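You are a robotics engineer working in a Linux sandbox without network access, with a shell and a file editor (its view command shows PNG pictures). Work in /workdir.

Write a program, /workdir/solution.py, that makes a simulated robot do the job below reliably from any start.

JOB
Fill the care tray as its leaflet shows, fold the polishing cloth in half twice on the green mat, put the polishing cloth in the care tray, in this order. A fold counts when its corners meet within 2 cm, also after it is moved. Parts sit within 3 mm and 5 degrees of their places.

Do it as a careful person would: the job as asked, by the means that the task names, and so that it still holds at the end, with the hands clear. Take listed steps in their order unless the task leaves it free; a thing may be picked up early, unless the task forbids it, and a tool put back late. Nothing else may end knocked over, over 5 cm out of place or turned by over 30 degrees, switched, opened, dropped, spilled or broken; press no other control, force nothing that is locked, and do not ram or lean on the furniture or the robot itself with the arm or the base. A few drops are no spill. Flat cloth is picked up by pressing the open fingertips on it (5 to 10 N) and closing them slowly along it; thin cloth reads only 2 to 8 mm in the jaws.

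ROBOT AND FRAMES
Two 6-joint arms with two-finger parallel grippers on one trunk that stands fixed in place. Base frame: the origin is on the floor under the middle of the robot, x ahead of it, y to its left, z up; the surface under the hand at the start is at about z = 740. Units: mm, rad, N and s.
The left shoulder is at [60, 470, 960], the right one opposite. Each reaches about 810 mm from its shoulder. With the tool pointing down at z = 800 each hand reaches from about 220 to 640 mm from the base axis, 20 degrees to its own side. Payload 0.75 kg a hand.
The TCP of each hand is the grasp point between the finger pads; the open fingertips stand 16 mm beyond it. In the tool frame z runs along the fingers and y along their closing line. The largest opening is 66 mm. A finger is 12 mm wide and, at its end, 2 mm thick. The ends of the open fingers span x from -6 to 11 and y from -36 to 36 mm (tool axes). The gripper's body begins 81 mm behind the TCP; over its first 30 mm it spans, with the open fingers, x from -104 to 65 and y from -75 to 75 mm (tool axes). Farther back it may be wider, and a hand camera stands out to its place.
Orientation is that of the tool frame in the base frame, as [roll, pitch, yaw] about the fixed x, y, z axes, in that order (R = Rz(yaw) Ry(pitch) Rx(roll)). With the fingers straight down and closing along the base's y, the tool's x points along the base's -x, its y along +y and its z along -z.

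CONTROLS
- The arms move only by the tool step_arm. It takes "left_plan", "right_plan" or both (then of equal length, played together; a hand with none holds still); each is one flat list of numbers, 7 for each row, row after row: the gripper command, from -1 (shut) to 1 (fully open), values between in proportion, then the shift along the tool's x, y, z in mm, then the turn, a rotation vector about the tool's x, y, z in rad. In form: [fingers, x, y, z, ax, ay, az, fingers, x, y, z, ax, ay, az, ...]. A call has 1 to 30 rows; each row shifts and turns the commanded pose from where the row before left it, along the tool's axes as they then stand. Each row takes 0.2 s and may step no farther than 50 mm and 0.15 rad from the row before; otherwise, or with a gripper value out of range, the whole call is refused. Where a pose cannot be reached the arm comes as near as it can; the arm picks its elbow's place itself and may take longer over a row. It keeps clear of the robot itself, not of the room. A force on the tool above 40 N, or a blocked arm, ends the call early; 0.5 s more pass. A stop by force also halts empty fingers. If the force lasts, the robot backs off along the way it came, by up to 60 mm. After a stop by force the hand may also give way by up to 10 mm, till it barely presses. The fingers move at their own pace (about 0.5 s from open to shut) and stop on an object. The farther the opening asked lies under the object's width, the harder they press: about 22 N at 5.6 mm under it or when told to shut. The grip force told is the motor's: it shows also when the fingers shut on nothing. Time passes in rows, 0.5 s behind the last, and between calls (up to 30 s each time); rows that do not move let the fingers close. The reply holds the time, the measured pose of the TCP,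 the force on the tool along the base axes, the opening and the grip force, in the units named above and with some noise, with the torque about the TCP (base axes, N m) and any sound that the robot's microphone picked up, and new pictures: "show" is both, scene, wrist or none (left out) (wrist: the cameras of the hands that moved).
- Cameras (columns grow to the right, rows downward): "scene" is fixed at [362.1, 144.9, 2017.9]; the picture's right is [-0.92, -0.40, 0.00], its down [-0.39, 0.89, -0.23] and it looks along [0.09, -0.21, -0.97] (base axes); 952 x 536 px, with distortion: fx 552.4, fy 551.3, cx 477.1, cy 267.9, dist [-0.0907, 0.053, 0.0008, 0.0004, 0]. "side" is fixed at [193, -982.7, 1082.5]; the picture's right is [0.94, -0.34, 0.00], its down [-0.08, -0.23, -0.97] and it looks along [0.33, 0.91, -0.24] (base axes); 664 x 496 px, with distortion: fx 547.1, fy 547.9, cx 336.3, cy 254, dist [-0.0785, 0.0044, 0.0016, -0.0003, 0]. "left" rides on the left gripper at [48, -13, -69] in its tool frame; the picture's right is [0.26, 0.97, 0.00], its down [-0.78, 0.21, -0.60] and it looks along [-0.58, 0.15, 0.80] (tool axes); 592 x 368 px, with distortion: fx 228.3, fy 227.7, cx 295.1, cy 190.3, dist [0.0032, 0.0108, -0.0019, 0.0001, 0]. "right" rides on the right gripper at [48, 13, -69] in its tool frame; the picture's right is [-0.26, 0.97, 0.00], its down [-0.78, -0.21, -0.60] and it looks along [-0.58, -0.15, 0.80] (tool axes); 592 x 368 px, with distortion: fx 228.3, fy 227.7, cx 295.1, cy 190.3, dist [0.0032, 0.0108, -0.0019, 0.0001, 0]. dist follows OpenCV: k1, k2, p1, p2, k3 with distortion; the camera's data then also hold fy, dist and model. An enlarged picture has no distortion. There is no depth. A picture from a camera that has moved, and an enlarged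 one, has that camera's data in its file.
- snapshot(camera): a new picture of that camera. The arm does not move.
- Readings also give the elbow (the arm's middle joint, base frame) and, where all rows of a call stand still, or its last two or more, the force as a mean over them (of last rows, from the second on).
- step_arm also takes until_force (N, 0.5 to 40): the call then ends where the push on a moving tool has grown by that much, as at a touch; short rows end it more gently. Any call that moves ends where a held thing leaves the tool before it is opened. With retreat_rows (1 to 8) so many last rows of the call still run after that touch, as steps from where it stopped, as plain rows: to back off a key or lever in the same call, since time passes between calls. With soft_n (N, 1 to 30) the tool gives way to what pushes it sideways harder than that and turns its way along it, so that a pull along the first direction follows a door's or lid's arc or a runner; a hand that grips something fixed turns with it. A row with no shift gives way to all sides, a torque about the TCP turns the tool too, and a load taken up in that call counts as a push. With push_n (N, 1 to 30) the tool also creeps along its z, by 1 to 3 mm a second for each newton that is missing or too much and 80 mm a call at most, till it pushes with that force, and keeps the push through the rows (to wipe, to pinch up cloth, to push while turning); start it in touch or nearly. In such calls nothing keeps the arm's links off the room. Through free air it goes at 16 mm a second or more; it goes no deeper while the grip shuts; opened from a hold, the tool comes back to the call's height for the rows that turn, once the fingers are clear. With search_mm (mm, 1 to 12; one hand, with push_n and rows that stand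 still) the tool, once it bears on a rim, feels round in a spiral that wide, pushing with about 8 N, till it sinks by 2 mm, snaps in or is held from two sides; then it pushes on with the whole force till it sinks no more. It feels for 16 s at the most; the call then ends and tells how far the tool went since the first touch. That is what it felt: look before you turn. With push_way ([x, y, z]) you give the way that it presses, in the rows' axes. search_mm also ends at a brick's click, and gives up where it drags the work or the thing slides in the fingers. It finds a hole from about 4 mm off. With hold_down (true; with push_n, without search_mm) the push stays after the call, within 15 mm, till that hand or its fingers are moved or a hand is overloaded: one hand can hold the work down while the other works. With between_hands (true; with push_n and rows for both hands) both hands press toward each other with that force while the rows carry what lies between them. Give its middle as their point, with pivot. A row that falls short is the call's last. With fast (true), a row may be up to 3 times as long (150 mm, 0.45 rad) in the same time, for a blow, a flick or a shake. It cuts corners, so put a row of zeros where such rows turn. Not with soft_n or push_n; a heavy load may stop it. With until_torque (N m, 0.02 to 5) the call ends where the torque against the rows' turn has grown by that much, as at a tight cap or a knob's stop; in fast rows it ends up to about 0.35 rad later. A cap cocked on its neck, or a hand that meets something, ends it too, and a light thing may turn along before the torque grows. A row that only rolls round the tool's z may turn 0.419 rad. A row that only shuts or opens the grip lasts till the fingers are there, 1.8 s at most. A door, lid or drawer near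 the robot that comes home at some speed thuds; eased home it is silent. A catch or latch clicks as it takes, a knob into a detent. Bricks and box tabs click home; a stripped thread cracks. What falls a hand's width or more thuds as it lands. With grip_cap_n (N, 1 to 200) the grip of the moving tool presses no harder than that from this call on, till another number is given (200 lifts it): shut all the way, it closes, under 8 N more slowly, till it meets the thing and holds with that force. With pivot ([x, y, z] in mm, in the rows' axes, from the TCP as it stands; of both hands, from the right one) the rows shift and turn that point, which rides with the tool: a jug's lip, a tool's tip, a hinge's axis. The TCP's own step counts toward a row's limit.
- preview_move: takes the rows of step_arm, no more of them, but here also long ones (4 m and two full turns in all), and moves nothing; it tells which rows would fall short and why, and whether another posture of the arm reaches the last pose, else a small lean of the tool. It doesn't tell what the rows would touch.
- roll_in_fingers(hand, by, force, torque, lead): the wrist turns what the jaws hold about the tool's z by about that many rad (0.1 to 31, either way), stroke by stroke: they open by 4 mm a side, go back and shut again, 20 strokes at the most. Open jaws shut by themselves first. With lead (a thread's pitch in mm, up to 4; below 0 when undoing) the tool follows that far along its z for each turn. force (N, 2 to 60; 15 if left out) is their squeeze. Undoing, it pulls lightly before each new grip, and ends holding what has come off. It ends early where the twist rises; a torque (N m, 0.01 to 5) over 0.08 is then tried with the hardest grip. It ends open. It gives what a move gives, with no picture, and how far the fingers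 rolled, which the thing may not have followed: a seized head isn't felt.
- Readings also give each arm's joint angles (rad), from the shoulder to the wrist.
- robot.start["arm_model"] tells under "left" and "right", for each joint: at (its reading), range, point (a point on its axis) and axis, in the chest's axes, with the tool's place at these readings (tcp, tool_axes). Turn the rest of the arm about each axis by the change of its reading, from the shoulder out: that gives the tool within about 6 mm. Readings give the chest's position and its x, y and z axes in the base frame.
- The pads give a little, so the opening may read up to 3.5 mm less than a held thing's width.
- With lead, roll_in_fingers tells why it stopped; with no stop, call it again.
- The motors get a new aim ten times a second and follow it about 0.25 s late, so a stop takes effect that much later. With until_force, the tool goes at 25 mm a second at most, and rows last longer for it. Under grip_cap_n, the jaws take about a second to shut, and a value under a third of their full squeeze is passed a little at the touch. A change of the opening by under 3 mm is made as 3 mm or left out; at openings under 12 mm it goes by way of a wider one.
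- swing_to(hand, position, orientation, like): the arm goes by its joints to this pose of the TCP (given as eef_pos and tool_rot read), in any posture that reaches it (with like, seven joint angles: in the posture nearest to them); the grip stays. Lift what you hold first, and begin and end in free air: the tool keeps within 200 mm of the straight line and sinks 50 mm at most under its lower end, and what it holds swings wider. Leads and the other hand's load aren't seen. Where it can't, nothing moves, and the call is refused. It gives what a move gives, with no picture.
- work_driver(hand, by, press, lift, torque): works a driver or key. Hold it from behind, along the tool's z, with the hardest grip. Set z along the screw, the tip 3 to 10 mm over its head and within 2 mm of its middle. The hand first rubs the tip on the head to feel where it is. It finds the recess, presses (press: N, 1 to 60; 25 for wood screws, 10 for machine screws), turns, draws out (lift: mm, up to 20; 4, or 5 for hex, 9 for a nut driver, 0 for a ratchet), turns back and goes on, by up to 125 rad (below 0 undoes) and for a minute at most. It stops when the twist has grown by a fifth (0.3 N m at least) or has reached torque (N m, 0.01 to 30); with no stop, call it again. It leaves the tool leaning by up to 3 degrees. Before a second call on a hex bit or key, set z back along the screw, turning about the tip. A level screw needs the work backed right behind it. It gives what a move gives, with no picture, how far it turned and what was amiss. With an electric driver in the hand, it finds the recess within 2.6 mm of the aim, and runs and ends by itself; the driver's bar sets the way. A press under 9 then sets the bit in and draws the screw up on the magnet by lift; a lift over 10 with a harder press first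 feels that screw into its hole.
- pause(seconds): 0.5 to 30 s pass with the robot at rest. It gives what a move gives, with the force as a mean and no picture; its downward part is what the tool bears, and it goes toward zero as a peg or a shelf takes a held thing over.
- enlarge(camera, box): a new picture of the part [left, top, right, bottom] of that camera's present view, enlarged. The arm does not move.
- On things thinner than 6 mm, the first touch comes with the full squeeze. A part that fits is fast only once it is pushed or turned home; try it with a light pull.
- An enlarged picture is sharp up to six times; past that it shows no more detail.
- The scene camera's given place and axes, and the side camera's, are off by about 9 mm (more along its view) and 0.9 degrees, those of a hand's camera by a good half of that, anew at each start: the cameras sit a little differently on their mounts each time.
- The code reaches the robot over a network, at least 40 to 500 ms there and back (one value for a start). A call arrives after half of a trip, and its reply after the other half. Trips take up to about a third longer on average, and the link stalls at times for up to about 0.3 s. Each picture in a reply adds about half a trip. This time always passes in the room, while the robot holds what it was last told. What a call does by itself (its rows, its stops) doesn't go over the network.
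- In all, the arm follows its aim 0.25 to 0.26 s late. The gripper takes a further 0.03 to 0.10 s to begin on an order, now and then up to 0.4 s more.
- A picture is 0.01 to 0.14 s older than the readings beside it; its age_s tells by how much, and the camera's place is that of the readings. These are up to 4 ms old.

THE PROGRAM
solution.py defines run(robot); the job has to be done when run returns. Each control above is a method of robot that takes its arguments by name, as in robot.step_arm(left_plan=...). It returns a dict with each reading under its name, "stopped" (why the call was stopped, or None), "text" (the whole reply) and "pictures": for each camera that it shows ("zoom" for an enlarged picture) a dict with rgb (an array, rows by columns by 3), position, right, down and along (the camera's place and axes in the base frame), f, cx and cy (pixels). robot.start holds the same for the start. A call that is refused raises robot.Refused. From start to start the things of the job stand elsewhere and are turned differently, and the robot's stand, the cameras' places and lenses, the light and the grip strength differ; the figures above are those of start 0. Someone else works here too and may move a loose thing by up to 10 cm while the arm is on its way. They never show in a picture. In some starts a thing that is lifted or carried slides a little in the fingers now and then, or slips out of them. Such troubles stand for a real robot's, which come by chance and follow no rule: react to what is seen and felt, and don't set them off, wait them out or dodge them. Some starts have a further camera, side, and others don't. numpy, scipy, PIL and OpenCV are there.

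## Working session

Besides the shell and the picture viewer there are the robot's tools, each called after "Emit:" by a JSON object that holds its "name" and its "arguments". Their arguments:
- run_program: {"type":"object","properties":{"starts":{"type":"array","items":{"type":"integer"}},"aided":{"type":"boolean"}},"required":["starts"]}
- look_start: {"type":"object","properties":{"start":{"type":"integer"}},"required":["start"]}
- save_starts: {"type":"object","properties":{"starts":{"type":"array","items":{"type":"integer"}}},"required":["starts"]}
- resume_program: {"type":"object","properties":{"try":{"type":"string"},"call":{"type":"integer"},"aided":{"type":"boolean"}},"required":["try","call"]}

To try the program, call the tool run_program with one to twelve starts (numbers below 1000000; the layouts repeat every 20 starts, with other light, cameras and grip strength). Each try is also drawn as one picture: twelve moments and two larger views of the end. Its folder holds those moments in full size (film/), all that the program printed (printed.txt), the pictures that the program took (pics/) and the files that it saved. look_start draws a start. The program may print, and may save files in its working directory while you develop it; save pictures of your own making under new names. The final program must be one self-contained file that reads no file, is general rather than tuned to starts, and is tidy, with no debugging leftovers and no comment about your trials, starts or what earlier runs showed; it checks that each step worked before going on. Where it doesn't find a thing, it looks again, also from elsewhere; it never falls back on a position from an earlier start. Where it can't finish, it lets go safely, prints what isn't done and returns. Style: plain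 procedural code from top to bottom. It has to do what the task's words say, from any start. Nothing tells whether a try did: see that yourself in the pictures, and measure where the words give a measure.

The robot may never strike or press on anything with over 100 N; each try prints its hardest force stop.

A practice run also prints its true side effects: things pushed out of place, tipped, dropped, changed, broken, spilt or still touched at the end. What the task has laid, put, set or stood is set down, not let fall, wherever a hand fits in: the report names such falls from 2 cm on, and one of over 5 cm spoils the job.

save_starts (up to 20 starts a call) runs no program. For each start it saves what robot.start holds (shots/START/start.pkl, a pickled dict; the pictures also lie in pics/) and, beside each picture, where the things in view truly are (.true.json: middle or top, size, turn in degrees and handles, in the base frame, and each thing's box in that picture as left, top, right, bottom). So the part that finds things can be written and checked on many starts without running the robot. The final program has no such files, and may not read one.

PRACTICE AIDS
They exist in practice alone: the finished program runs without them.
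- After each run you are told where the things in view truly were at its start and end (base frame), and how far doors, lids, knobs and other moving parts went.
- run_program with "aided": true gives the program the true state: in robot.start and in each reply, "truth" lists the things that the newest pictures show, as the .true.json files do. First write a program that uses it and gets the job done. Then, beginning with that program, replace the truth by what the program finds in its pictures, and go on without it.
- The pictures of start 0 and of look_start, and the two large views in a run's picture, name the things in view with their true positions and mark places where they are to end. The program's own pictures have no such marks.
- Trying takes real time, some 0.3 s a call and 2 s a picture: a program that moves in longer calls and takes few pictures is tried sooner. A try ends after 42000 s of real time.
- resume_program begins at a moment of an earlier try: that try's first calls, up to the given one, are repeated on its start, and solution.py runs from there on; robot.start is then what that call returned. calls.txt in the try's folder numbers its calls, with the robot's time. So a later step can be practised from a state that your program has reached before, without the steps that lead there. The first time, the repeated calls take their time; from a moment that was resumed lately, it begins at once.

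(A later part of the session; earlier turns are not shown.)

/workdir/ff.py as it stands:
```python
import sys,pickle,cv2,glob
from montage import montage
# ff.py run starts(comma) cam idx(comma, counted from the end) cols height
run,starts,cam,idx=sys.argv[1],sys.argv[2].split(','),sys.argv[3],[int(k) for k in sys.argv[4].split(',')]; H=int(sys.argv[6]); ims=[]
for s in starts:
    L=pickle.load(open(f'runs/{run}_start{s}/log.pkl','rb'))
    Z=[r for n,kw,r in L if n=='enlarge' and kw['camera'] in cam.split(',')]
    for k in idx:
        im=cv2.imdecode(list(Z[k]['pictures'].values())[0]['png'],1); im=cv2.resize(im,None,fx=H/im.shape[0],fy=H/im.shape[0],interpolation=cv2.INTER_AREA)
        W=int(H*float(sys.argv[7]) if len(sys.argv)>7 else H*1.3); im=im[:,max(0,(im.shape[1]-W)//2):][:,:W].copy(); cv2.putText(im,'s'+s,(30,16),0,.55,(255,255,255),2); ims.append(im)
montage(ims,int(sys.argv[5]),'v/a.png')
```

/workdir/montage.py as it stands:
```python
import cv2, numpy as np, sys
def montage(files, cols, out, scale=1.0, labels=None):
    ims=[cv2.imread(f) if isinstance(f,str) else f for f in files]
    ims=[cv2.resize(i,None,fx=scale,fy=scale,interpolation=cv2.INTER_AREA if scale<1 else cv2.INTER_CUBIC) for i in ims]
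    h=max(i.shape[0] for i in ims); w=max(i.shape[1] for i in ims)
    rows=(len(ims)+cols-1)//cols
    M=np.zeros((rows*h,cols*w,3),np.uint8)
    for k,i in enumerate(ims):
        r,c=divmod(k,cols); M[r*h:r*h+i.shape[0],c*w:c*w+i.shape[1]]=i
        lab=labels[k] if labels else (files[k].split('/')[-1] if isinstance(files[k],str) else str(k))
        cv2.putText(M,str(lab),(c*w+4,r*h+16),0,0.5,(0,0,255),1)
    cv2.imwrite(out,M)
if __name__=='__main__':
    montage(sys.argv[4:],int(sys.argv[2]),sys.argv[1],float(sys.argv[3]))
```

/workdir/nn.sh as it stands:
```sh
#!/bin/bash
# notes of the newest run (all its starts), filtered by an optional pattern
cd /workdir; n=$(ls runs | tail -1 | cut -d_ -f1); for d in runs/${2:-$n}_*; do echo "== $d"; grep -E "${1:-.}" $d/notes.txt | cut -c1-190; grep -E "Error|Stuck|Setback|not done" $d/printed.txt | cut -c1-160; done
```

```bash
cd /workdir && cat s5_parts.py
```

```text
# ---------------------------------------------------------------- keeping clear

def solid(corners, step):
    """Points that fill a block whose 8 corners are ordered as a 2 x 2 x 2 array."""
    corners = np.reshape(corners, (2, 2, 2, 3)).astype(float)
    shares = [np.linspace(0, 1, 2 + int(np.linalg.norm(np.diff(corners, axis=k), axis=-1).max() / step)) for k in range(3)]
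    return np.einsum("ia,jb,kc,abcd->ijkd", *[np.c_[1 - share, share] for share in shares], corners, optimize=True).reshape(-1, 3)


def hand_points(gap):
    body = [[(x, y, z) for x in xs for y in ys for z in zs] for xs, ys, zs in HAND_BODY]
    return np.vstack([solid(block, 7) for block in finger_blocks(gap)] + [solid(block, 12) for block in body])


def corners_of(name, pose):
    return carry(pose, np.vstack([corners for _, corners in pieces_of(name)]))


def moving_points(w, hand):
    """Points of the hand and of the part that it holds, in the tip frame."""
    arm, points = w.arms[hand], hand_points(max(w.arms[hand].gap, w.reading[hand + "_finger_gap"]))
    return np.vstack([points, corners_of(arm.holds, arm.held)]) if arm.holds else points


def room_around(w, points, apart_from=None):
    """How near these points come to the bench, the tray or a known thing. Room below counts fourfold."""
    local = carry(np.linalg.inv(tray_pose(w)), points)
    beyond, height = (np.abs(local[:, :2]) - TRAY_HALF).max(1), local[:, 2]
    rim = np.maximum(np.abs(beyond + TRAY_WALL / 2) - TRAY_WALL / 2, height - TRAY_TOP)
    insert = np.maximum(np.maximum(beyond, local[:, 0] - INSERT_END), 4 * (height - INSERT_TOP))
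    return min([rim.min(), insert.min(), 4 * height.min()] +
               [distance_to(name, pose, points).min() for name, pose in w.parts.items() if name != apart_from])


def roll_of(w, hand, pose):
    """How far the wrist is turned away from straight ahead."""
    return wrap(bearing(pose[:3, 1]) - np.pi / 2 - bearing(pose[:3, 3] - w.arms[hand].shoulder))


def way_between(w, hand, start, end):
    """Poses from start to end, with the wrist turning the way that its range allows."""
    yaws = [bearing(pose[:3, 3] - w.arms[hand].shoulder) + roll_of(w, hand, pose) for pose in (start, end)]
    first, last = (turn(-UP * yaw) @ pose[:3, :3] for yaw, pose in zip(yaws, (start, end)))
    return [frame(start[:3, 3] + share * (end[:3, 3] - start[:3, 3]),
                  turn(UP * np.interp(share, (0, 1), yaws)) @ turn(share * turn_of(last @ first.T)) @ first)
            for share in np.linspace(0, 1, 25)]


def travel(w, hand, goal, stride=30.0):
    """Come down on a pose, by a way just high enough that the hand and its load pass over everything."""
    points, way = moving_points(w, hand), way_between(w, hand, true_pose(w, hand), shifted(goal, UP * 20))
    lows = [carry(pose, points)[:, 2].min() - bench_z(w) for pose in way]
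    for level in range(22, 220, 10):
        lifted = [shifted(pose, UP * max(0, level - low)) for pose, low in zip(way, lows)]
        if all(room_around(w, carry(pose, points)) > 16 for pose in lifted):
            break
    glide(w, {hand: lifted + [goal]}, stride)


def park(w, hand):
    if np.linalg.norm(difference(park_pose(w, hand), true_pose(w, hand))[:3]) > 60:
        travel(w, hand, park_pose(w, hand), 45)


def rise(w, hand, height):
    """Go straight up till the tip is that far above the bench."""
    pose = true_pose(w, hand)
    if pose[2, 3] < bench_z(w) + height - 5:
        glide(w, {hand: [shifted(pose, UP * (bench_z(w) + height - pose[2, 3]))]}, 18)


# ---------------------------------------------------------------- choosing how to hold a part
# A hold is the part's pose in the tip frame.

def like_places(name, pose, price=0.0):
    """This pose with the part turned about its height in every way that leaves it as it was."""
    return [(price, pose @ frame(0, turn(UP * angle))) for angle in ANY_TURN[::12 if "box" in PARTS[name] else 1]]


def standing_places(name, spot):
    """Ways to stand a part on this spot. A stick is best turned so that it faces both arms."""
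    return [(8 * ("box" in PARTS[name]) * abs(wrap(yaw - np.pi / 4, np.pi / 2)), frame(spot, turn(UP * yaw))) for yaw in ANY_TURN]


def lying_places(w, hand, name, spot):
    """Ways to lay a part on this spot with its top toward that arm, which can then stand it up."""
    toward = bearing(w.arms[hand].shoulder - spot)
    return [(4 * abs(wrap(bearing(pose[:3, 2]) - toward)), pose @ frame(0, turn(UP * roll)))
            for pose in lying(name, spot) for roll in (0, np.pi) if abs(wrap(bearing(pose[:3, 2]) - toward)) < 0.7]


def width_in(name, held):
    shape = PARTS[name]
    if "box" in shape:
        return 2 * np.abs(held[1, :2]) @ shape["box"]
    return shape["width"]


def gripped(name, held):
    """The hold once the jaws have centred the part and set it square between them."""
    angle = bearing(held[1, :2])
    angle -= wrap(angle, np.pi / 2) if "box" in PARTS[name] else 0
    pivot = carry(held, UP * -(held[:3, 3] @ held[:3, 2]))
    squaring = turn(np.cross(held[:3, :3] @ heading(angle), [0, 1, 0]))
    return frame(pivot * [1, 0, 1], squaring) @ frame(-pivot) @ held


def ways_to_hold(name, upright):
    """Holds with their prices. A lying part is held aslant, so that the hand can stand it up."""
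    shape = PARTS[name]
    sides = [(side + off, 25 * abs(off)) for side in (0, np.pi / 2) for off in (0, -0.3, 0.3)] if "box" in shape else [(0, 0)]
    leans = (12, 0, 20, 28, 36, 44, -12, -24) if upright else (56, 48, 64, 76, 90, 104, 120, 132, -48, -56, -70, -90, -110, -130)
    for side, price in sides:
        for rank, height in enumerate(shape["grips"]):
            for lean in leans:
                axes = hand_axes(side, np.radians(lean))
                grip = frame(UP * height + (6 if upright else 2.5) * axes[:, 2], axes)
                yield price + 2 * rank + abs(abs(lean) - leans[0]) / 8 + 2 * (lean < 0), np.linalg.inv(grip)


def best_place(w, hand, name, held, places, opening):
    """Of these priced poses of a held part, the one that suits the hand best, and its whole price."""
    options, best, points = [], (np.inf, None), hand_points(min(OPEN, width_in(name, held) + opening))
    for price, place in places:
        pose = place @ np.linalg.inv(held)
        if abs(pose[2, 1]) < 0.15 and pose[2, 2] < -0.2:
            spare = min(reach_to_spare(w, hand, shifted(pose, UP * lift)) for lift in (0, 90))
            if spare > 8:
                options.append((price + roll_of(w, hand, pose) ** 2 + max(0, 45 - spare) ** 2 / 200, place, pose))
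    for price, place, pose in sorted(options, key=lambda option: option[0]):
        room = room_around(w, carry(pose, points), name) if price < best[0] else 0
        if room > 1.5:
            best = min(best, (price + max(0, 10 - room) ** 2 / 4, place), key=lambda pair: pair[0])
    return best


def choose_hold(w, hand, name, goals):
    """The price of bringing a part to one of these poses, the best hold, and the part's pose as turned for it."""
    best = (np.inf, None, None)
    for price, held in sorted(ways_to_hold(name, w.parts[name][2, 2] > 0.9), key=lambda way: way[0]):
        if price < best[0]:
            taking, place = best_place(w, hand, name, held, like_places(name, w.parts[name]), 16)
            if price + taking < best[0]:
                putting = best_place(w, hand, name, gripped(name, held), goals, 9)[0]
                best = min(best, (price + taking + putting, held, place), key=lambda plan: plan[0])
    return best


# ---------------------------------------------------------------- finding the parts

def spots_around(w, middle, half, step):
    return [ground_under(w, point) for point in ground_grid(middle, half, step, 0).reshape(-1, 3)]


def look_at_spots(w, camera, spots, margin):
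    return look(w, camera, np.vstack([np.add(spots, (x, y, z)) for x in (-margin, margin) for y in (-margin, margin) for z in (0, 90)]))


def guesses_at(w, name, spots, stances):
    in_stand = [w.parts["stand"] @ frame((0, y, 4)) for y in (-40, 40)] if "pen" in name and "stand" in w.parts else []
    return in_stand + [pose for spot in spots for stance in stances for pose in stance(name, spot)]


def hunt(w, name):
    """Look for a thing all over the bench, standing or fallen: from above, then through the hands' cameras."""
    stances, best = (standing,) if name == "stand" else (standing, lying), (0.0, None)
    last = w.parts[name][:3, 3] if name in w.parts else carry(mat_pose(w), (0, 300, 0))
    areas = [last] + sorted((carry(mat_pose(w), (x, y, 0)) for x in (-90, 190) for y in (-420, -140, 140, 420)),
                            key=lambda area: np.linalg.norm(area - last))
    for area in areas:
        spots = spots_around(w, area, (100, 100), 100)
        found = search(w, look_at_spots(w, "scene", spots, 70), name, guesses_at(w, name, spots, stances), 60)
        best = max(best, found, key=lambda found: found[0])
        note('   hunt', name, area, round(found[0], 2), None if found[1] is None else found[1][:3, 2:].T.ravel())
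        if best[0] > 0.62:
            return best[1]
    for area in areas[:5] if best[1] is None else [best[1][:3, 3]] + areas[:4]:
        hand = "left" if area[1] > 0 else "right"
        way = (area - w.arms[hand].shoulder) * [1, 1, 0]
        outlook = w.arms[hand].shoulder + unit(way) * np.clip(np.linalg.norm(way) - 90, 260, 530)
        travel(w, hand, frame([*outlook[:2], bench_z(w) + 190], hand_axes(bearing(way))), 45)
        view = look(w, hand)
        score, pose = search(w, view, name, guesses_at(w, name, spots_around(w, area, (120, 120), 60), stances), 35)
        note('   hunt', hand, name, area, round(score, 2), None if pose is None else pose[:3, 2:].T.ravel())
        park(w, hand)
        if score > 0.62:
            return pose
    if best[0] < 0.45:
        raise Stuck(f"the {name} was not found")
    return best[1]


def find_parts(w):
    """Make sure of every part that is not in the tray or in a hand, where it was or else anew."""
    zone = spots_around(w, carry(mat_pose(w), (40, 330, 0)), (220, 165), 110)
    names = [name for name in PARTS if name not in w.seated and name not in [arm.holds for arm in w.arms.values()]]
    if "stand" not in w.parts:
        view, names = look_at_spots(w, "scene", zone, 50), ["stand"] + names
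    elif names:
        view = look_at_spots(w, "scene", [w.parts[name][:3, 3] for name in names], 60)
    lost = []
    for name in names:
        if name in w.parts:
            score, pose = search(w, view, name, [w.parts[name]], 5)
        else:
            score, pose = search(w, view, name, guesses_at(w, name, [] if "pen" in name else zone, (standing,)), 10 if "pen" in name else 70)
        note('   seen', name, round(score, 2), '' if name not in w.parts or pose is None else (pose - w.parts[name])[:3, 3])
        if score > (0.36 if name in w.parts else 0.5):
            w.parts[name] = pose
        else:
            lost.append(name)
    for name in lost:
        w.parts[name] = hunt(w, name)


def relay_spot(w, view, name):
    """A free, even place on the cloth or mat that both hands reach well."""
    best = (np.inf, None)
    for spot in carry(mat_pose(w), ground_grid((0, 0), np.subtract(MAT_HALF, 35), 10, 0)).reshape(-1, 3):
        price = max(np.linalg.norm(spot - arm.shoulder) for arm in w.arms.values()) + abs(spot[1]) / 4
        price += 1.2 * max(0, w.state[0] - MAT_HALF[0] + 70 - spot[0])
        if price < best[0]:
            yellow = is_yellow(colours_at(view, ring(spot + UP * MAT_TOP, PARTS[name]["width"] / 2 + 18, 12)[:, 0]))
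            price += 8 * min(yellow.sum(), (~yellow).sum()) + 3 * max(0, 70 - room_around(w, spot[None] + UP * 30, name))
            best = min(best, (price, spot + UP * (CLOTH_TOP if yellow.mean() > 0.5 else MAT_TOP)), key=lambda pair: pair[0])
    return best[1]


def look_over(w):
    """With both hands out of the way, see where the tray and the parts are now."""
    for hand in HANDS:
        park(w, hand)
    before = tray_pose(w)
    if not follow_tray(w) and not any(find_tray(w, look(w, "scene")) for _ in range(2)):
        raise Stuck("the care tray was not found")
    note('   tray', difference(tray_pose(w), before)[[0, 1, 5]] * [1, 1, 57])
    find_parts(w)


# ---------------------------------------------------------------- taking and setting down

def look_at_part(w, hand, name, pose, margin=14.0):
    return look(w, hand, np.vstack([corners_of(name, pose) + margin * heading(k * np.pi / 2) for k in range(4)]))


def best_fit(w, view, name, guesses, spread, reach):
    """Fit from one guess after the other, till a fit is good."""
    best = (guesses[0], 0.0)
    for guess in guesses:
        best = max(best, fit_part(w, view, name, guess, spread, reach), key=lambda fit: fit[1])
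        if best[1] > 0.72:
            break
    return best


def take(w, hand, name, held):
    """Look at a part from close by, come down on it and grip it."""
    arm, pose = w.arms[hand], w.parts[name]
    grip = pose @ np.linalg.inv(held)
    arm.gap = min(OPEN, width_in(name, held) + 16)
    height = corners_of(name, pose)[:, 2].max() + 18 - grip[2, 3]
    outlook = shifted(grip, height * (UP - grip[:3, 2] * [1, 1, 0]))
    while room_around(w, carry(outlook, moving_points(w, hand))) < 10:
        outlook = shifted(outlook, UP * 10)
    travel(w, hand, outlook, 40)
    guesses = [pose] + [shifted(pose, 7 * heading(angle)) for angle in ANY_TURN[::4]]
    pose, edges = best_fit(w, look_at_part(w, hand, name, pose), name, guesses, np.diag([4, 4, 1.2, 0.02, 0.02, 0.3]), 6)
    note(name, hand, 'moved', difference(pose, w.parts[name])[:3], round(edges, 2), 'lean', np.degrees(np.arccos(-grip[2, 2])).round(), 'yaw', np.degrees(bearing(grip[:3, 1]) - np.pi / 2).round(), 'spare', round(reach_to_spare(w, hand, grip)), 'room', round(room_around(w, carry(grip, moving_points(w, hand)), name), 1))
    if edges < 0.5:
        w.misses.append((name, middle_of(name, w.parts[name])))
        raise Setback(f"the {name} is not where it was")
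    w.parts[name], grip = pose, pose @ np.linalg.inv(held)
    travel(w, hand, shifted(grip, UP * 14), 20)
    for attempt in range(3):
        glide(w, {hand: [grip]}, 6)
        miss = carry(np.linalg.inv(grip), true_pose(w, hand)[:3, 3])
        note('   miss', miss)
        if np.abs(miss).max() < 3.5 or attempt == 2:
            break
        glide(w, {hand: [shifted(grip, UP * 30), shifted(grip, UP * 14)]}, 8)
    opening, width = arm.gap, width_in(name, gripped(name, held))
    set_gap(w, {hand: np.r_[np.linspace(opening, width - 2, 5), 0, 0]})
    gap = w.reading[hand + "_finger_gap"]
    note('   shut', _state(w, [hand]))
    if not width - 5 < gap < width + 3:
        set_gap(w, {hand: [opening] * 2})
        raise Setback(f"the {hand} hand did not get the {name}")
    arm.holds, arm.load, arm.held = name, gap, gripped(name, np.linalg.inv(true_pose(w, hand)) @ w.parts.pop(name))


def check_hold(w, hand, view=None):
    """See how the part sits in the fingers: it may have slid down or swung about the pads."""
    arm = w.arms[hand]
    view = view or look_at_part(w, hand, arm.holds, true_pose(w, hand) @ arm.held, 20)
    check_grip(w, hand)
    tip = view.pose @ np.linalg.inv(arm.lens)
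    pads, guess = carry(tip, (0, 0, -8)), tip @ arm.held
    spread = np.c_[np.kron(np.eye(2), tip[:3, :3]) * [0.5, 0.5, 0.5, 0.015, 0.06, 0.02], np.r_[3 * UP, 0, 0, 0]]
    spread[:3] += np.cross(spread[3:].T, guess[:3, 3] - pads).T
    guesses = [frame(pads - UP * slide, turn(tip[:3, 1] * swing)) @ frame(-pads) @ guess
               for swing in (0, 0.13, -0.13, 0.26, -0.26) for slide in (0, 7, 14)]
    pose, edges = best_fit(w, view, arm.holds, guesses, spread, 4)
    note('   hold', (np.linalg.inv(tip) @ pose - arm.held)[:3, 3], 'tilt', np.degrees(np.cross(guess[:3, 2], pose[:3, 2]) @ tip[:3, :3]), round(edges, 2))
    if edges > 0.4:
        arm.held = np.linalg.inv(tip) @ pose


def let_go(w, hand, opening):
    arm, gap = w.arms[hand], w.reading[hand + "_finger_gap"]
    w.parts[arm.holds], arm.holds = true_pose(w, hand) @ arm.held, None
    set_gap(w, {hand: np.minimum(OPEN, gap + np.array([-3, 0, 3, opening, opening]))})


def foot_of(w, hand):
    return true_pose(w, hand) @ w.arms[hand].held


def set_down(w, hand, places):
    """Set the held part down in one of these poses, a little firmly, so that it is not let fall."""
    arm, name = w.arms[hand], w.arms[hand].holds
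    place = best_place(w, hand, name, arm.held, places, 9)[1]
    if place is None:
        place = foot_of(w, hand)
        place = shifted(place, places[0][1][:3, 3] - place[:3, 3] + UP * (place[2, 3] - corners_of(name, place)[:, 2].min()))

    def over(height):
        return shifted(place, UP * height) @ np.linalg.inv(arm.held)

    travel(w, hand, over(18))
    check_hold(w, hand)
    glide(w, {hand: [over(18), over(8)]}, 6)
    for depth in (2.5, 4, 6):
        touched = glide(w, {hand: [over(-depth)]}, 2.5, until_force=6)
        note('   down', touched, (foot_of(w, hand) - place)[:3, 3], np.degrees(np.cross(place[:3, 2], foot_of(w, hand)[:3, 2])), _state(w, [hand]))
        if foot_of(w, hand)[2, 3] < place[2, 3] + depth - 2:
            break
    let_go(w, hand, min(26, 9 + room_around(w, carry(true_pose(w, hand), moving_points(w, hand)))))
    w.parts[name] = shifted(place, (w.parts[name] - place)[:3, 3] * [1, 1, 0])
    rise(w, hand, PARTS[name]["height"] + 25)


def look_at_hole(w, name):
    """From one picture, see how the part sits in the right hand and where exactly its hole is."""
    mouth = carry(hole_pose(w, name), UP * HOLE_DEPTH)
    view = look(w, "right", np.vstack([ring(mouth, 50, 8)[:, 0], true_pose(w, "right")[:3, 3]]))
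    check_hold(w, "right", view)
    for other, place in [*w.parts.items(), (name, foot_of(w, "right"))]:
        for _, corners in pieces_of(other):
            hide(view, carry(place, corners), 3)
    w.spread[TRAY, TRAY] += np.diag([2.0, 2.0, 0.008]) ** 2
    before = hole_pose(w, name)[:3, 3] - true_pose(w, 'right')[:3, 3]
    found = calibrate(w, view, ["holes"], 7 * pixels_per_mm(view, mouth))
    note('   holes', found, hole_pose(w, name)[:3, 3] - true_pose(w, 'right')[:3, 3] - before)
    return found


def seat(w, name):
    """Put the part in the right hand into its hole. Returns whether it went in.

    The hand tilts a little on its way down, so that all joints keep running and none sticks."""
    hand, arm = "right", w.arms["right"]
    place = best_place(w, hand, name, arm.held, like_places(name, hole_pose(w, name)), 9)[1]
    if place is None:
        return False
    spin, errors, allowance = np.linalg.inv(hole_pose(w, name)) @ place, [], np.zeros(3)
    tilts = [0.003 * heading(bearing(place[:3, 3] - arm.shoulder) + angle) for angle in ANY_TURN[3::6]]

    def over(height, tilt=np.zeros(3)):
        twist = np.r_[allowance + UP * (HOLE_DEPTH + height), tilt * max(height, -5)]
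        return nudged(hole_pose(w, name) @ spin, twist) @ np.linalg.inv(arm.held)

    def miss():
        return (foot_of(w, hand) - hole_pose(w, name))[:3, 3]

    for attempt in range(8):
        camera_side = over(0)[:3, 0]
        for height in (22, 45):
            travel(w, hand, shifted(over(height), -(22 + (33 + height) * camera_side[2]) * camera_side * [1, 1, 0]))
            if look_at_hole(w, name):
                break
        else:
            raise Setback(f"the hole for the {name} is not where it was")
        joints = joints_for(w, hand, over(0), read_joints(w, hand))
        tilt = max(tilts, key=lambda tilt: np.abs(joints_for(w, hand, over(15, tilt), joints) - joints)[:5].min())
        glide(w, {hand: [over(max(30, height), tilt), over(12, tilt)]}, 8)
        glide(w, {hand: [over(level, tilt) for level in (0, -5, -HOLE_DEPTH - 4)]}, 3, until_force=3.5)
        note('   went', miss(), w.reading['right_force'])
        if 3 < miss()[2] < HOLE_DEPTH - 3 or miss()[2] > HOLE_DEPTH + 3:
            glide(w, {hand: [shifted(true_pose(w, hand), -UP * (miss()[2] + 4))]}, 3, until_force=5)
            note('   more', miss(), w.reading['right_force'])
        if miss()[2] < 4:
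            check_hold(w, hand)
        if miss()[2] < 4:
            let_go(w, hand, 9)
            w.seated.append(name)
            rise(w, hand, PARTS[name]["height"] + 25)
            return True
        errors.append((miss() - allowance) * [1, 1, 0])
        allowance = 0.25 * attempt * heading(2.4 * attempt) - np.sum(errors, axis=0) / (len(errors) + 1.5)
        glide(w, {hand: [shifted(true_pose(w, hand), UP * (HOLE_DEPTH + 22 - miss()[2]))]}, 7)
    return False


def stand_for_right(w, name, spot):
    """Stand a part on the spot. A fallen one may first have to be laid there the other way round."""
    for laying in (False, True):
        goals = {hand: lying_places(w, hand, name, spot) if laying else standing_places(name, spot) for hand in HANDS}
        plans = {hand: choose_hold(w, hand, name, goals[hand]) for hand in HANDS}
        hand = min(HANDS, key=lambda hand: plans[hand][0])
        if plans[hand][1] is not None:
            _, held, w.parts[name] = plans[hand]
            take(w, hand, name, held)
            set_down(w, hand, goals[hand])
            if laying:
                raise Setback(f"the {name} had to be turned round")
            return
    raise Stuck(f"the {name} is out of reach")


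def bring_to_tray(w, name):
    """Take a part with the right hand and seat it. One out of its reach is first stood on the mat for it."""
    look_over(w)
    spot, goals = relay_spot(w, look(w, "scene"), name), like_places(name, hole_pose(w, name))
    if w.arms["left"].holds:
        set_down(w, "left", standing_places(name, spot))
    elif not w.arms["right"].holds and (w.parts[name][2, 2] < 0.9 or choose_hold(w, "right", name, goals)[0] > 5):
        stand_for_right(w, name, spot)
    park(w, "left")
    if not w.arms["right"].holds:
        _, held, place = choose_hold(w, "right", name, goals)
        if held is None:
            raise Setback(f"the right hand has no hold on the {name}")
        w.parts[name] = place
        take(w, "right", name, held)
    if not seat(w, name):
        set_down(w, "right", standing_places(name, spot))
        raise Setback(f"the {name} did not go into its hole")


def persist(w, what, step, *arguments, tries=8):
    """Repeat a step after each setback, that often at the most."""
    for attempt in range(tries):
        try:
            for hand in HANDS if attempt else ():
                rise(w, hand, 130)
            return step(w, *arguments)
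        except Setback as setback:
            print(f"Trying again: {setback}")
            note('SETBACK', setback, len(w.robot.log))
    raise Stuck(f"{what} failed {tries} times")
```

```bash
cd /workdir
./nn.sh 'TRY|landed|felt|jog|swept|shut|lifted|RES' 073 | awk '/TRY/{p=($3==0 && $2=="left")} /^==/{print} p' | cut -c1-150
```

```text
== runs/073_start10
TRY left 0 (-0.1, 9.0, 2)
   landed [-8.1 41.5] [4.2 3.1] 1.8
   felt [-6.6 42.4] [3.6 2.8] 15.1
   jog 1.5 [ 3.2 39. ] [1.4 5.4] 13.0
   swept [23.6 36.3] [3.4 5.2] 1.2
   shut 4.6 34
   lifted 4.6 33
RES left 0 (-0.1, 9.0, 2) gap 4.6 lifted [[2, -13], [2, -14], [0, 0], [0, 0]] back [[0, -7], [-1, -7], [0, 0], [0, 0]]
== runs/073_start11
TRY left 0 (-0.4, 13.0, 2)
   landed [-5.8 43.8] [3.5 2.9] 3.4
   felt [-5.5 43.9] [3.2 2.6] 7.4
   jog 1.8 [ 6.1 41.6] [0.8 5. ] 8.6
   swept [25.5 38.7] [1.6 5.8] 2.2
   shut 4.7 20
   lifted 4.6 20
RES left 0 (-0.4, 13.0, 2) gap 4.6 lifted [[8, -14], [-3, -13], [-1, 1], [-1, 1]] back [[5, -12], [-3, -7], [-1, 1], [-1, 1]]
== runs/073_start12
== runs/073_start16
TRY left 0 (-0.1, 9.0, 2)
   landed [-8.6 41.7] [4.3 3.3] 0.6
   felt [-8.6 41. ] [3.3 2.5] 13.3
   jog 1.9 [ 1.5 37.3] [0.6 4.6] 14.9
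   swept [19.6 32.9] [1.2 5.3] 15.9
   shut 3.4 20
   lifted 3.4 20
RES left 0 (-0.1, 9.0, 2) gap 3.4 lifted [[8, -31], [2, -25], [0, 0], [-4, 0]] back [[1, -20], [-4, -8], [0, 0], [-4, 0]]
== runs/073_start17
TRY left 0 (-0.4, 13.0, 2)
   landed [-10.8  39.4] [3.3 2.2] 3.9
   felt [-10.7  39.5] [3.  2.1] 8.3
   jog 1.7 [-2.1 33.5] [0.4 4.4] 10.1
   swept [16.8 28.4] [2.8 4.9] 1.2
   shut 5.0 28
   lifted 5.0 28
RES left 0 (-0.4, 13.0, 2) gap 5.0 lifted [[-4, -10], [-4, -11], [-3, 0], [-3, -1]] back [[-5, -7], [-5, -6], [-3, 0], [-3, -1]]
== runs/073_start2
TRY left 0 (-0.1, 9.0, 2)
   landed [-7.1 43.3] [3.9 3.3] 3.8
   felt [-6.6 43.4] [3.  2.6] 9.9
   jog 1.6 [ 4.7 40.1] [1.  5.1] 11.2
   swept [26.5 40.7] [1.1 5.4] 14.1
   shut 4.6 32
   lifted 4.6 32
RES left 0 (-0.1, 9.0, 2) gap 4.6 lifted [[2, -20], [3, -19], [0, 0], [-1, 0]] back [[0, -13], [0, -11], [0, 0], [-1, 0]]
== runs/073_start3
TRY left 0 (-0.4, 13.0, 2)
   landed [-7.8 42.2] [3.1 2.4] 4.3
   felt [-6.9 42.3] [2.6 2. ] 15.4
   jog 1.1 [ 6.4 41.2] [0.9 4.8] 1.7
   swept [27.8 41.1] [0.7 4.2] 19.8
   shut 4.8 20
   lifted 4.8 20
RES left 0 (-0.4, 13.0, 2) gap 4.8 lifted [[4, -20], [5, -19], [0, 0], [0, 0]] back [[1, -14], [1, -13], [0, 0], [0, 0]]
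== runs/073_start4
== runs/073_start5
TRY left 0 (-0.4, 13.0, 2)
   landed [-9.1 40.5] [4.  2.7] 1.6
   felt [-7.2 41.7] [3.3 2.7] 12.5
   jog 2.2 [ 1.  36.9] [0.5 4.3] 12.3
   swept [16.7 30.8] [1.3 5.5] 1.7
   shut 3.4 24
   lifted 2.4 24
RES left 0 (-0.4, 13.0, 2) gap 2.4 lifted [[1, -12], [-9, -15], [-1, -1], [-11, 3]] back [[1, -10], [-12, -6], [0, -1], [-11, 3]]
== runs/073_start6
TRY left 0 (-0.1, 9.0, 2)
   landed [-7.8 41.7] [3.4 2.6] 3.7
   felt [-7.3 41.8] [2.6 2.1] 9.9
   jog 1.6 [ 5.  40.7] [0.5 4.9] 14.8
   swept [25.8 38.5] [0.6 4.3] 17.4
   shut 6.6 10
   lifted 6.6 10
RES left 0 (-0.1, 9.0, 2) gap 6.6 lifted [[4, -17], [3, -17], [0, 0], [0, 0]] back [[1, -13], [0, -12], [0, 0], [0, 0]]
== runs/073_start7
TRY left 0 (-0.4, 13.0, 2)
   landed [-7.4 42.4] [3.6 2.6] 4.1
   felt [-7.1 42.7] [3.5 2.9] 6.9
   jog 1.4 [ 5.7 40.5] [1.5 5.6] 9.3
   swept [24.9 39. ] [1.9 5.8] 20.4
   shut 4.8 31
   lifted 4.8 30
RES left 0 (-0.4, 13.0, 2) gap 4.8 lifted [[2, -14], [4, -16], [0, 0], [0, 0]] back [[0, -11], [1, -10], [0, 0], [0, 0]]
== runs/073_start9
TRY left 0 (-0.4, 13.0, 2)
   landed [-5.9 44.4] [2.6 2.3] 4.0
   felt [-4.9 45. ] [1.9 2. ] 10.5
   jog 1.3 [ 6.6 41.5] [0.7 4.8] 12.7
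   swept [26.7 39.1] [1.2 4.6] 22.6
   shut 3.9 33
   lifted 3.9 33
RES left 0 (-0.4, 13.0, 2) gap 3.9 lifted [[10, -21], [7, -21], [0, 0], [0, 0]] back [[0, -10], [1, -6], [0, 0], [0, 0]]
```

```bash
cd /workdir && python3 ff.py 073 16,5,9,17,2 left 0,1,2,3,4 5 230 1.5 && ./nn.sh 'fold 2:|landed|jog|swept|shut|lifted|FOLD1' 072 | awk '/^==/{print; n=0} /FOLD1/{if(n==0)print} /fold 2:/{p=1;n=1} p{print} /lifted/{p=0}' | grep -v shut | cut -c1-100
```

```text
== runs/072_start0
FOLD1 gaps 2 1 [-1, -1, -2] [0, 0, -1] top 748.0
fold 2: right lean 12 tilt -12 pull 0 length 289 variant (46, 18, 20, 20, 35, 35) 32
   landed [-11.   38.9] [9.2 7.5] 0.3
   jog 1.3 [11.2 46.7] [4.2 8. ] 5.7
   swept [40.7 56.5] [4.3 7.7] 6.9
   lifted 4.0 22
== runs/072_start1
FOLD1 gaps 2 3 [0, -1, -2] [-1, -2, -2] top 746.0
fold 2: right lean 18 tilt -12 pull 0 length 290 variant (46, 18, 20, 20, 35, 35) 32
   landed [-10.5  39.7] [8.8 7.4] 0.7
   jog -0.0 [ 6.1 40.5] [ 7.1 10.9] 1.0
   swept [32.1 47.3] [5.9 8.9] 5.5
   lifted 4.0 32
== runs/072_start10
FOLD1 gaps 3 2 [-1, -2, -2] [0, -1, -2] top 746.0
fold 2: left lean 0 tilt 6 pull 60 length 289 variant (48, 16, 30, 14, 50, 40) 32
   landed [-9.7 40.3] [4.  2.7] 5.1
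   jog 1.4 [ 5.6 40.7] [1.5 6.1] 11.4
   swept [20.9 34.1] [1.7 4.8] -0.5
   lifted 2.5 33
== runs/072_start13
FOLD1 gaps 2 3 [1, -1, -1] [-1, -1, -3] top 747.0
fold 2: left lean 0 tilt 18 pull 90 length 289 variant (46, 18, 20, 20, 35, 35) 32
   landed [-10.4  40.3] [4.6 3.2] 1.7
   jog 1.8 [ 1.  36.5] [1.2 5. ] 10.2
   swept [18.8 31.4] [4.4 7.1] 1.3
   lifted 2.4 33
== runs/072_start15
FOLD1 gaps 3 2 [0, -2, -2] [0, -1, -2] top 750.0
fold 2: left lean 0 tilt 12 pull 60 length 289 variant (48, 16, 30, 14, 50, 40) 20
   landed [-7.1 42.6] [3.5 2.5] 3.0
   jog 1.6 [ 2.8 37.8] [0.5 4.4] 10.8
   swept [29.6 43.4] [0.7 5. ] 7.5
   lifted 3.0 33
== runs/072_start16
FOLD1 gaps 2 2 [0, 0, -2] [-2, -1, -1] top 746.0
fold 2: left lean 0 tilt 24 pull 60 length 290 variant (48, 16, 30, 14, 50, 40) 32
   landed [-5.1 44.5] [3.1 2.6] 4.2
   jog 1.5 [ 5.  40.2] [0.9 4.8] 3.0
   swept [21.9 36.3] [1.  5.1] 19.1
   lifted 2.7 30
== runs/072_start17
FOLD1 gaps 2 2 [0, 1, -2] [-1, -1, -2] top 748.0
fold 2: left lean 0 tilt 18 pull 60 length 287 variant (48, 16, 30, 14, 50, 40) 20
   landed [-8.5 41.4] [3.4 2.4] 4.4
   jog 1.6 [ 0.3 36.1] [0.7 4.8] 9.7
   swept [19.3 34.1] [3.3 6.5] 1.2
   lifted 4.8 28
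== runs/072_start18
FOLD1 gaps 4 4 [1, -3, -2] [-2, -3, 0] top 749.0
fold 2: left lean 0 tilt 18 pull 60 length 290 variant (48, 16, 30, 14, 50, 40) 32
   landed [-6.9 43. ] [2.5 1.7] 3.6
   jog 1.6 [ 6.9 42.3] [-0.2  4.2] 13.8
   swept [28.4 41.2] [0.3 4.1] 4.1
   lifted 4.1 33
== runs/072_start2
FOLD1 gaps 2 3 [0, -1, -2] [0, -2, -2] top 751.0
fold 2: left lean 0 tilt 12 pull 60 length 288 variant (46, 18, 20, 20, 35, 35) 32
   landed [-7.4 42.6] [3.8 3.1] 2.9
   jog 1.8 [ 5.1 40. ] [1.1 5.1] 11.4
   swept [20.2 34.6] [3.2 6.7] 0.9
   lifted 4.8 32
== runs/072_start5
FOLD1 gaps 2 2 [0, -1, -2] [1, -1, -2] top 749.0
fold 2: left lean 0 tilt 18 pull 60 length 290 variant (48, 16, 30, 14, 50, 40) 32
   landed [-8.  42.2] [3.6 2.8] 3.4
   jog 1.9 [ 3.9 39.5] [0.6 4.5] 9.4
   swept [24.  36.9] [0.9 5. ] 11.5
   lifted 9.3 24
== runs/072_start8
FOLD1 gaps 2 3 [0, 0, -2] [-2, -1, -2] top 751.0
fold 2: left lean 0 tilt 0 pull 30 length 289 variant (46, 18, 20, 20, 35, 35) 32
   landed [-7.5 42.4] [2.5 1.7] 5.7
   jog 1.5 [ 7.5 42.5] [0.3 4.8] 14.1
   swept [24.8 38.2] [0.7 4.3] 17.6
   lifted 4.3 29
== runs/072_start9
FOLD1 gaps 2 2 [0, 0, -2] [-1, -1, -1] top 750.0
fold 2: left lean 0 tilt 18 pull 60 length 288 variant (46, 18, 20, 20, 35, 35) 32
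   landed [-6.1 43.7] [2.8 2.3] 3.5
   jog 1.3 [ 5.6 41.2] [0.7 5. ] 15.2
   swept [25.  37.8] [1.  4.3] 20.7
   lifted 4.7 32
```

View /workdir/v/a.png

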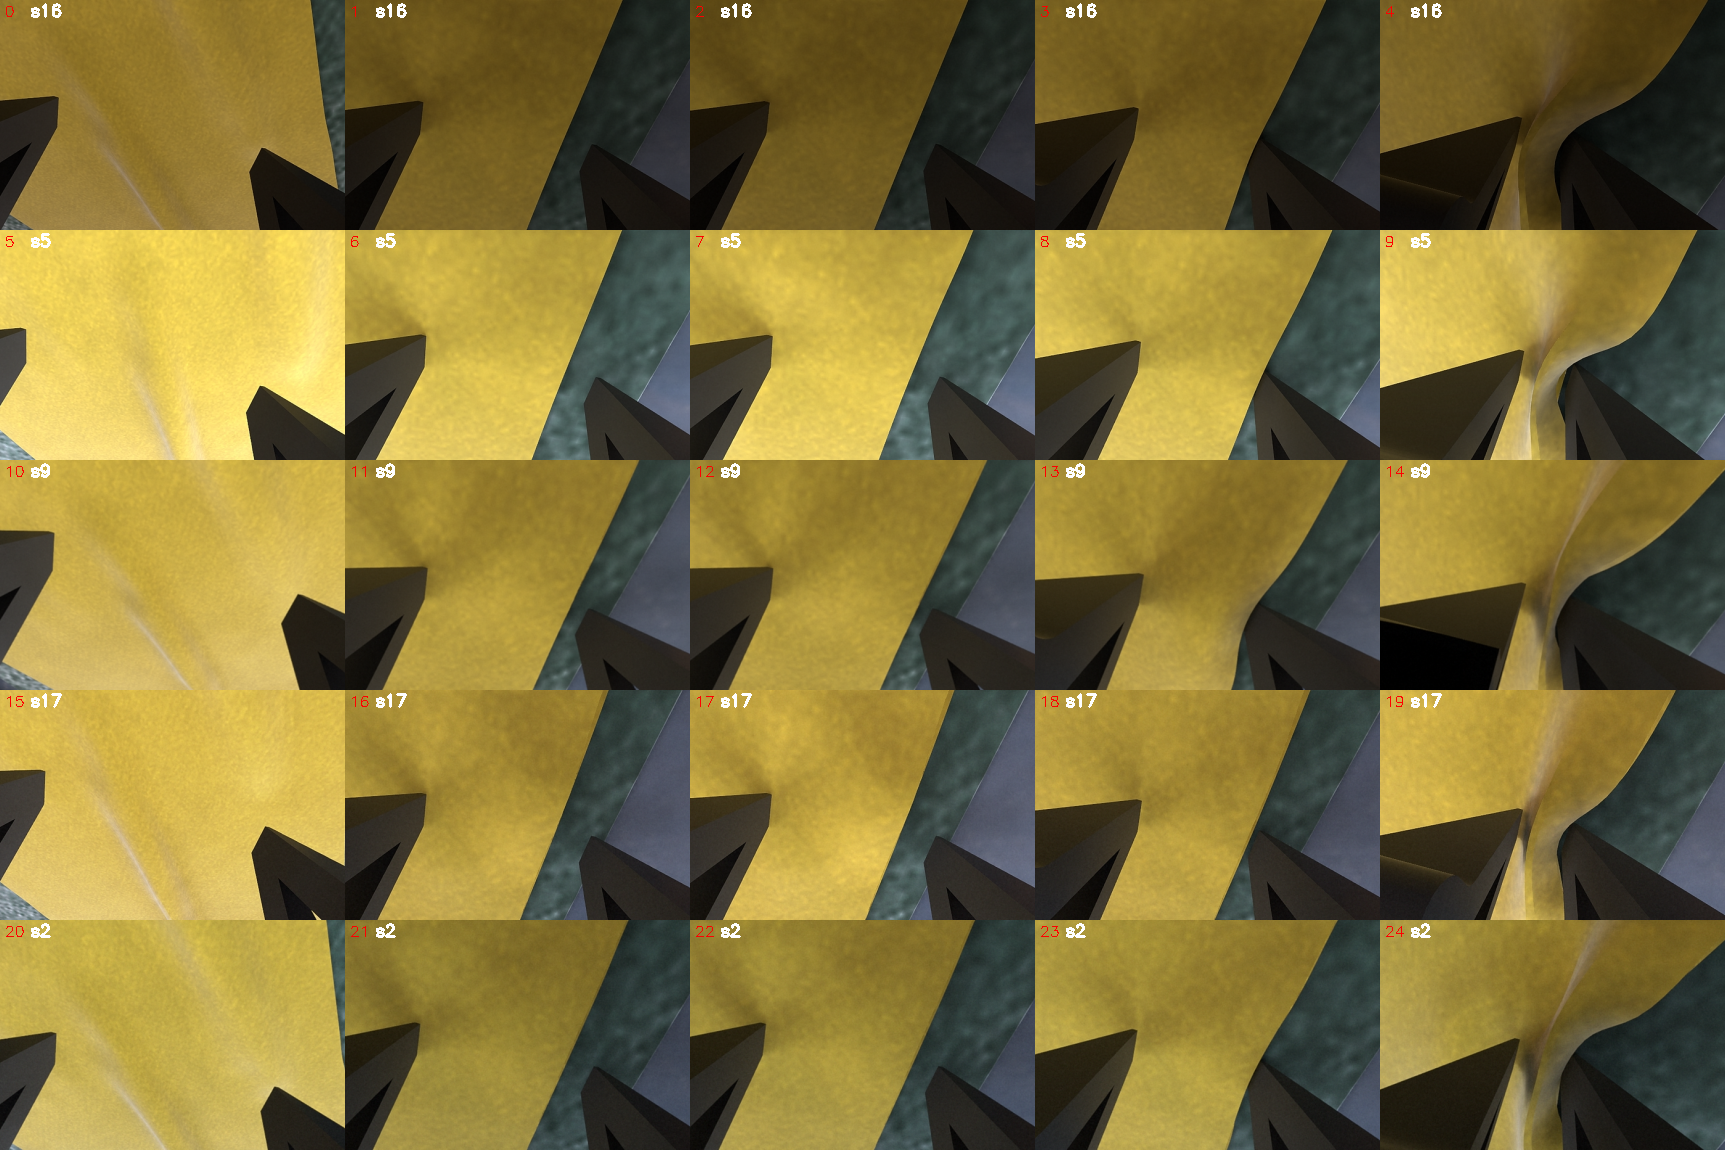

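```bash
cd /workdir && python3 ff.py 073 16,5,9,17,2,6 left 4,5 4 330 1.4
```

```text
(no output)
```

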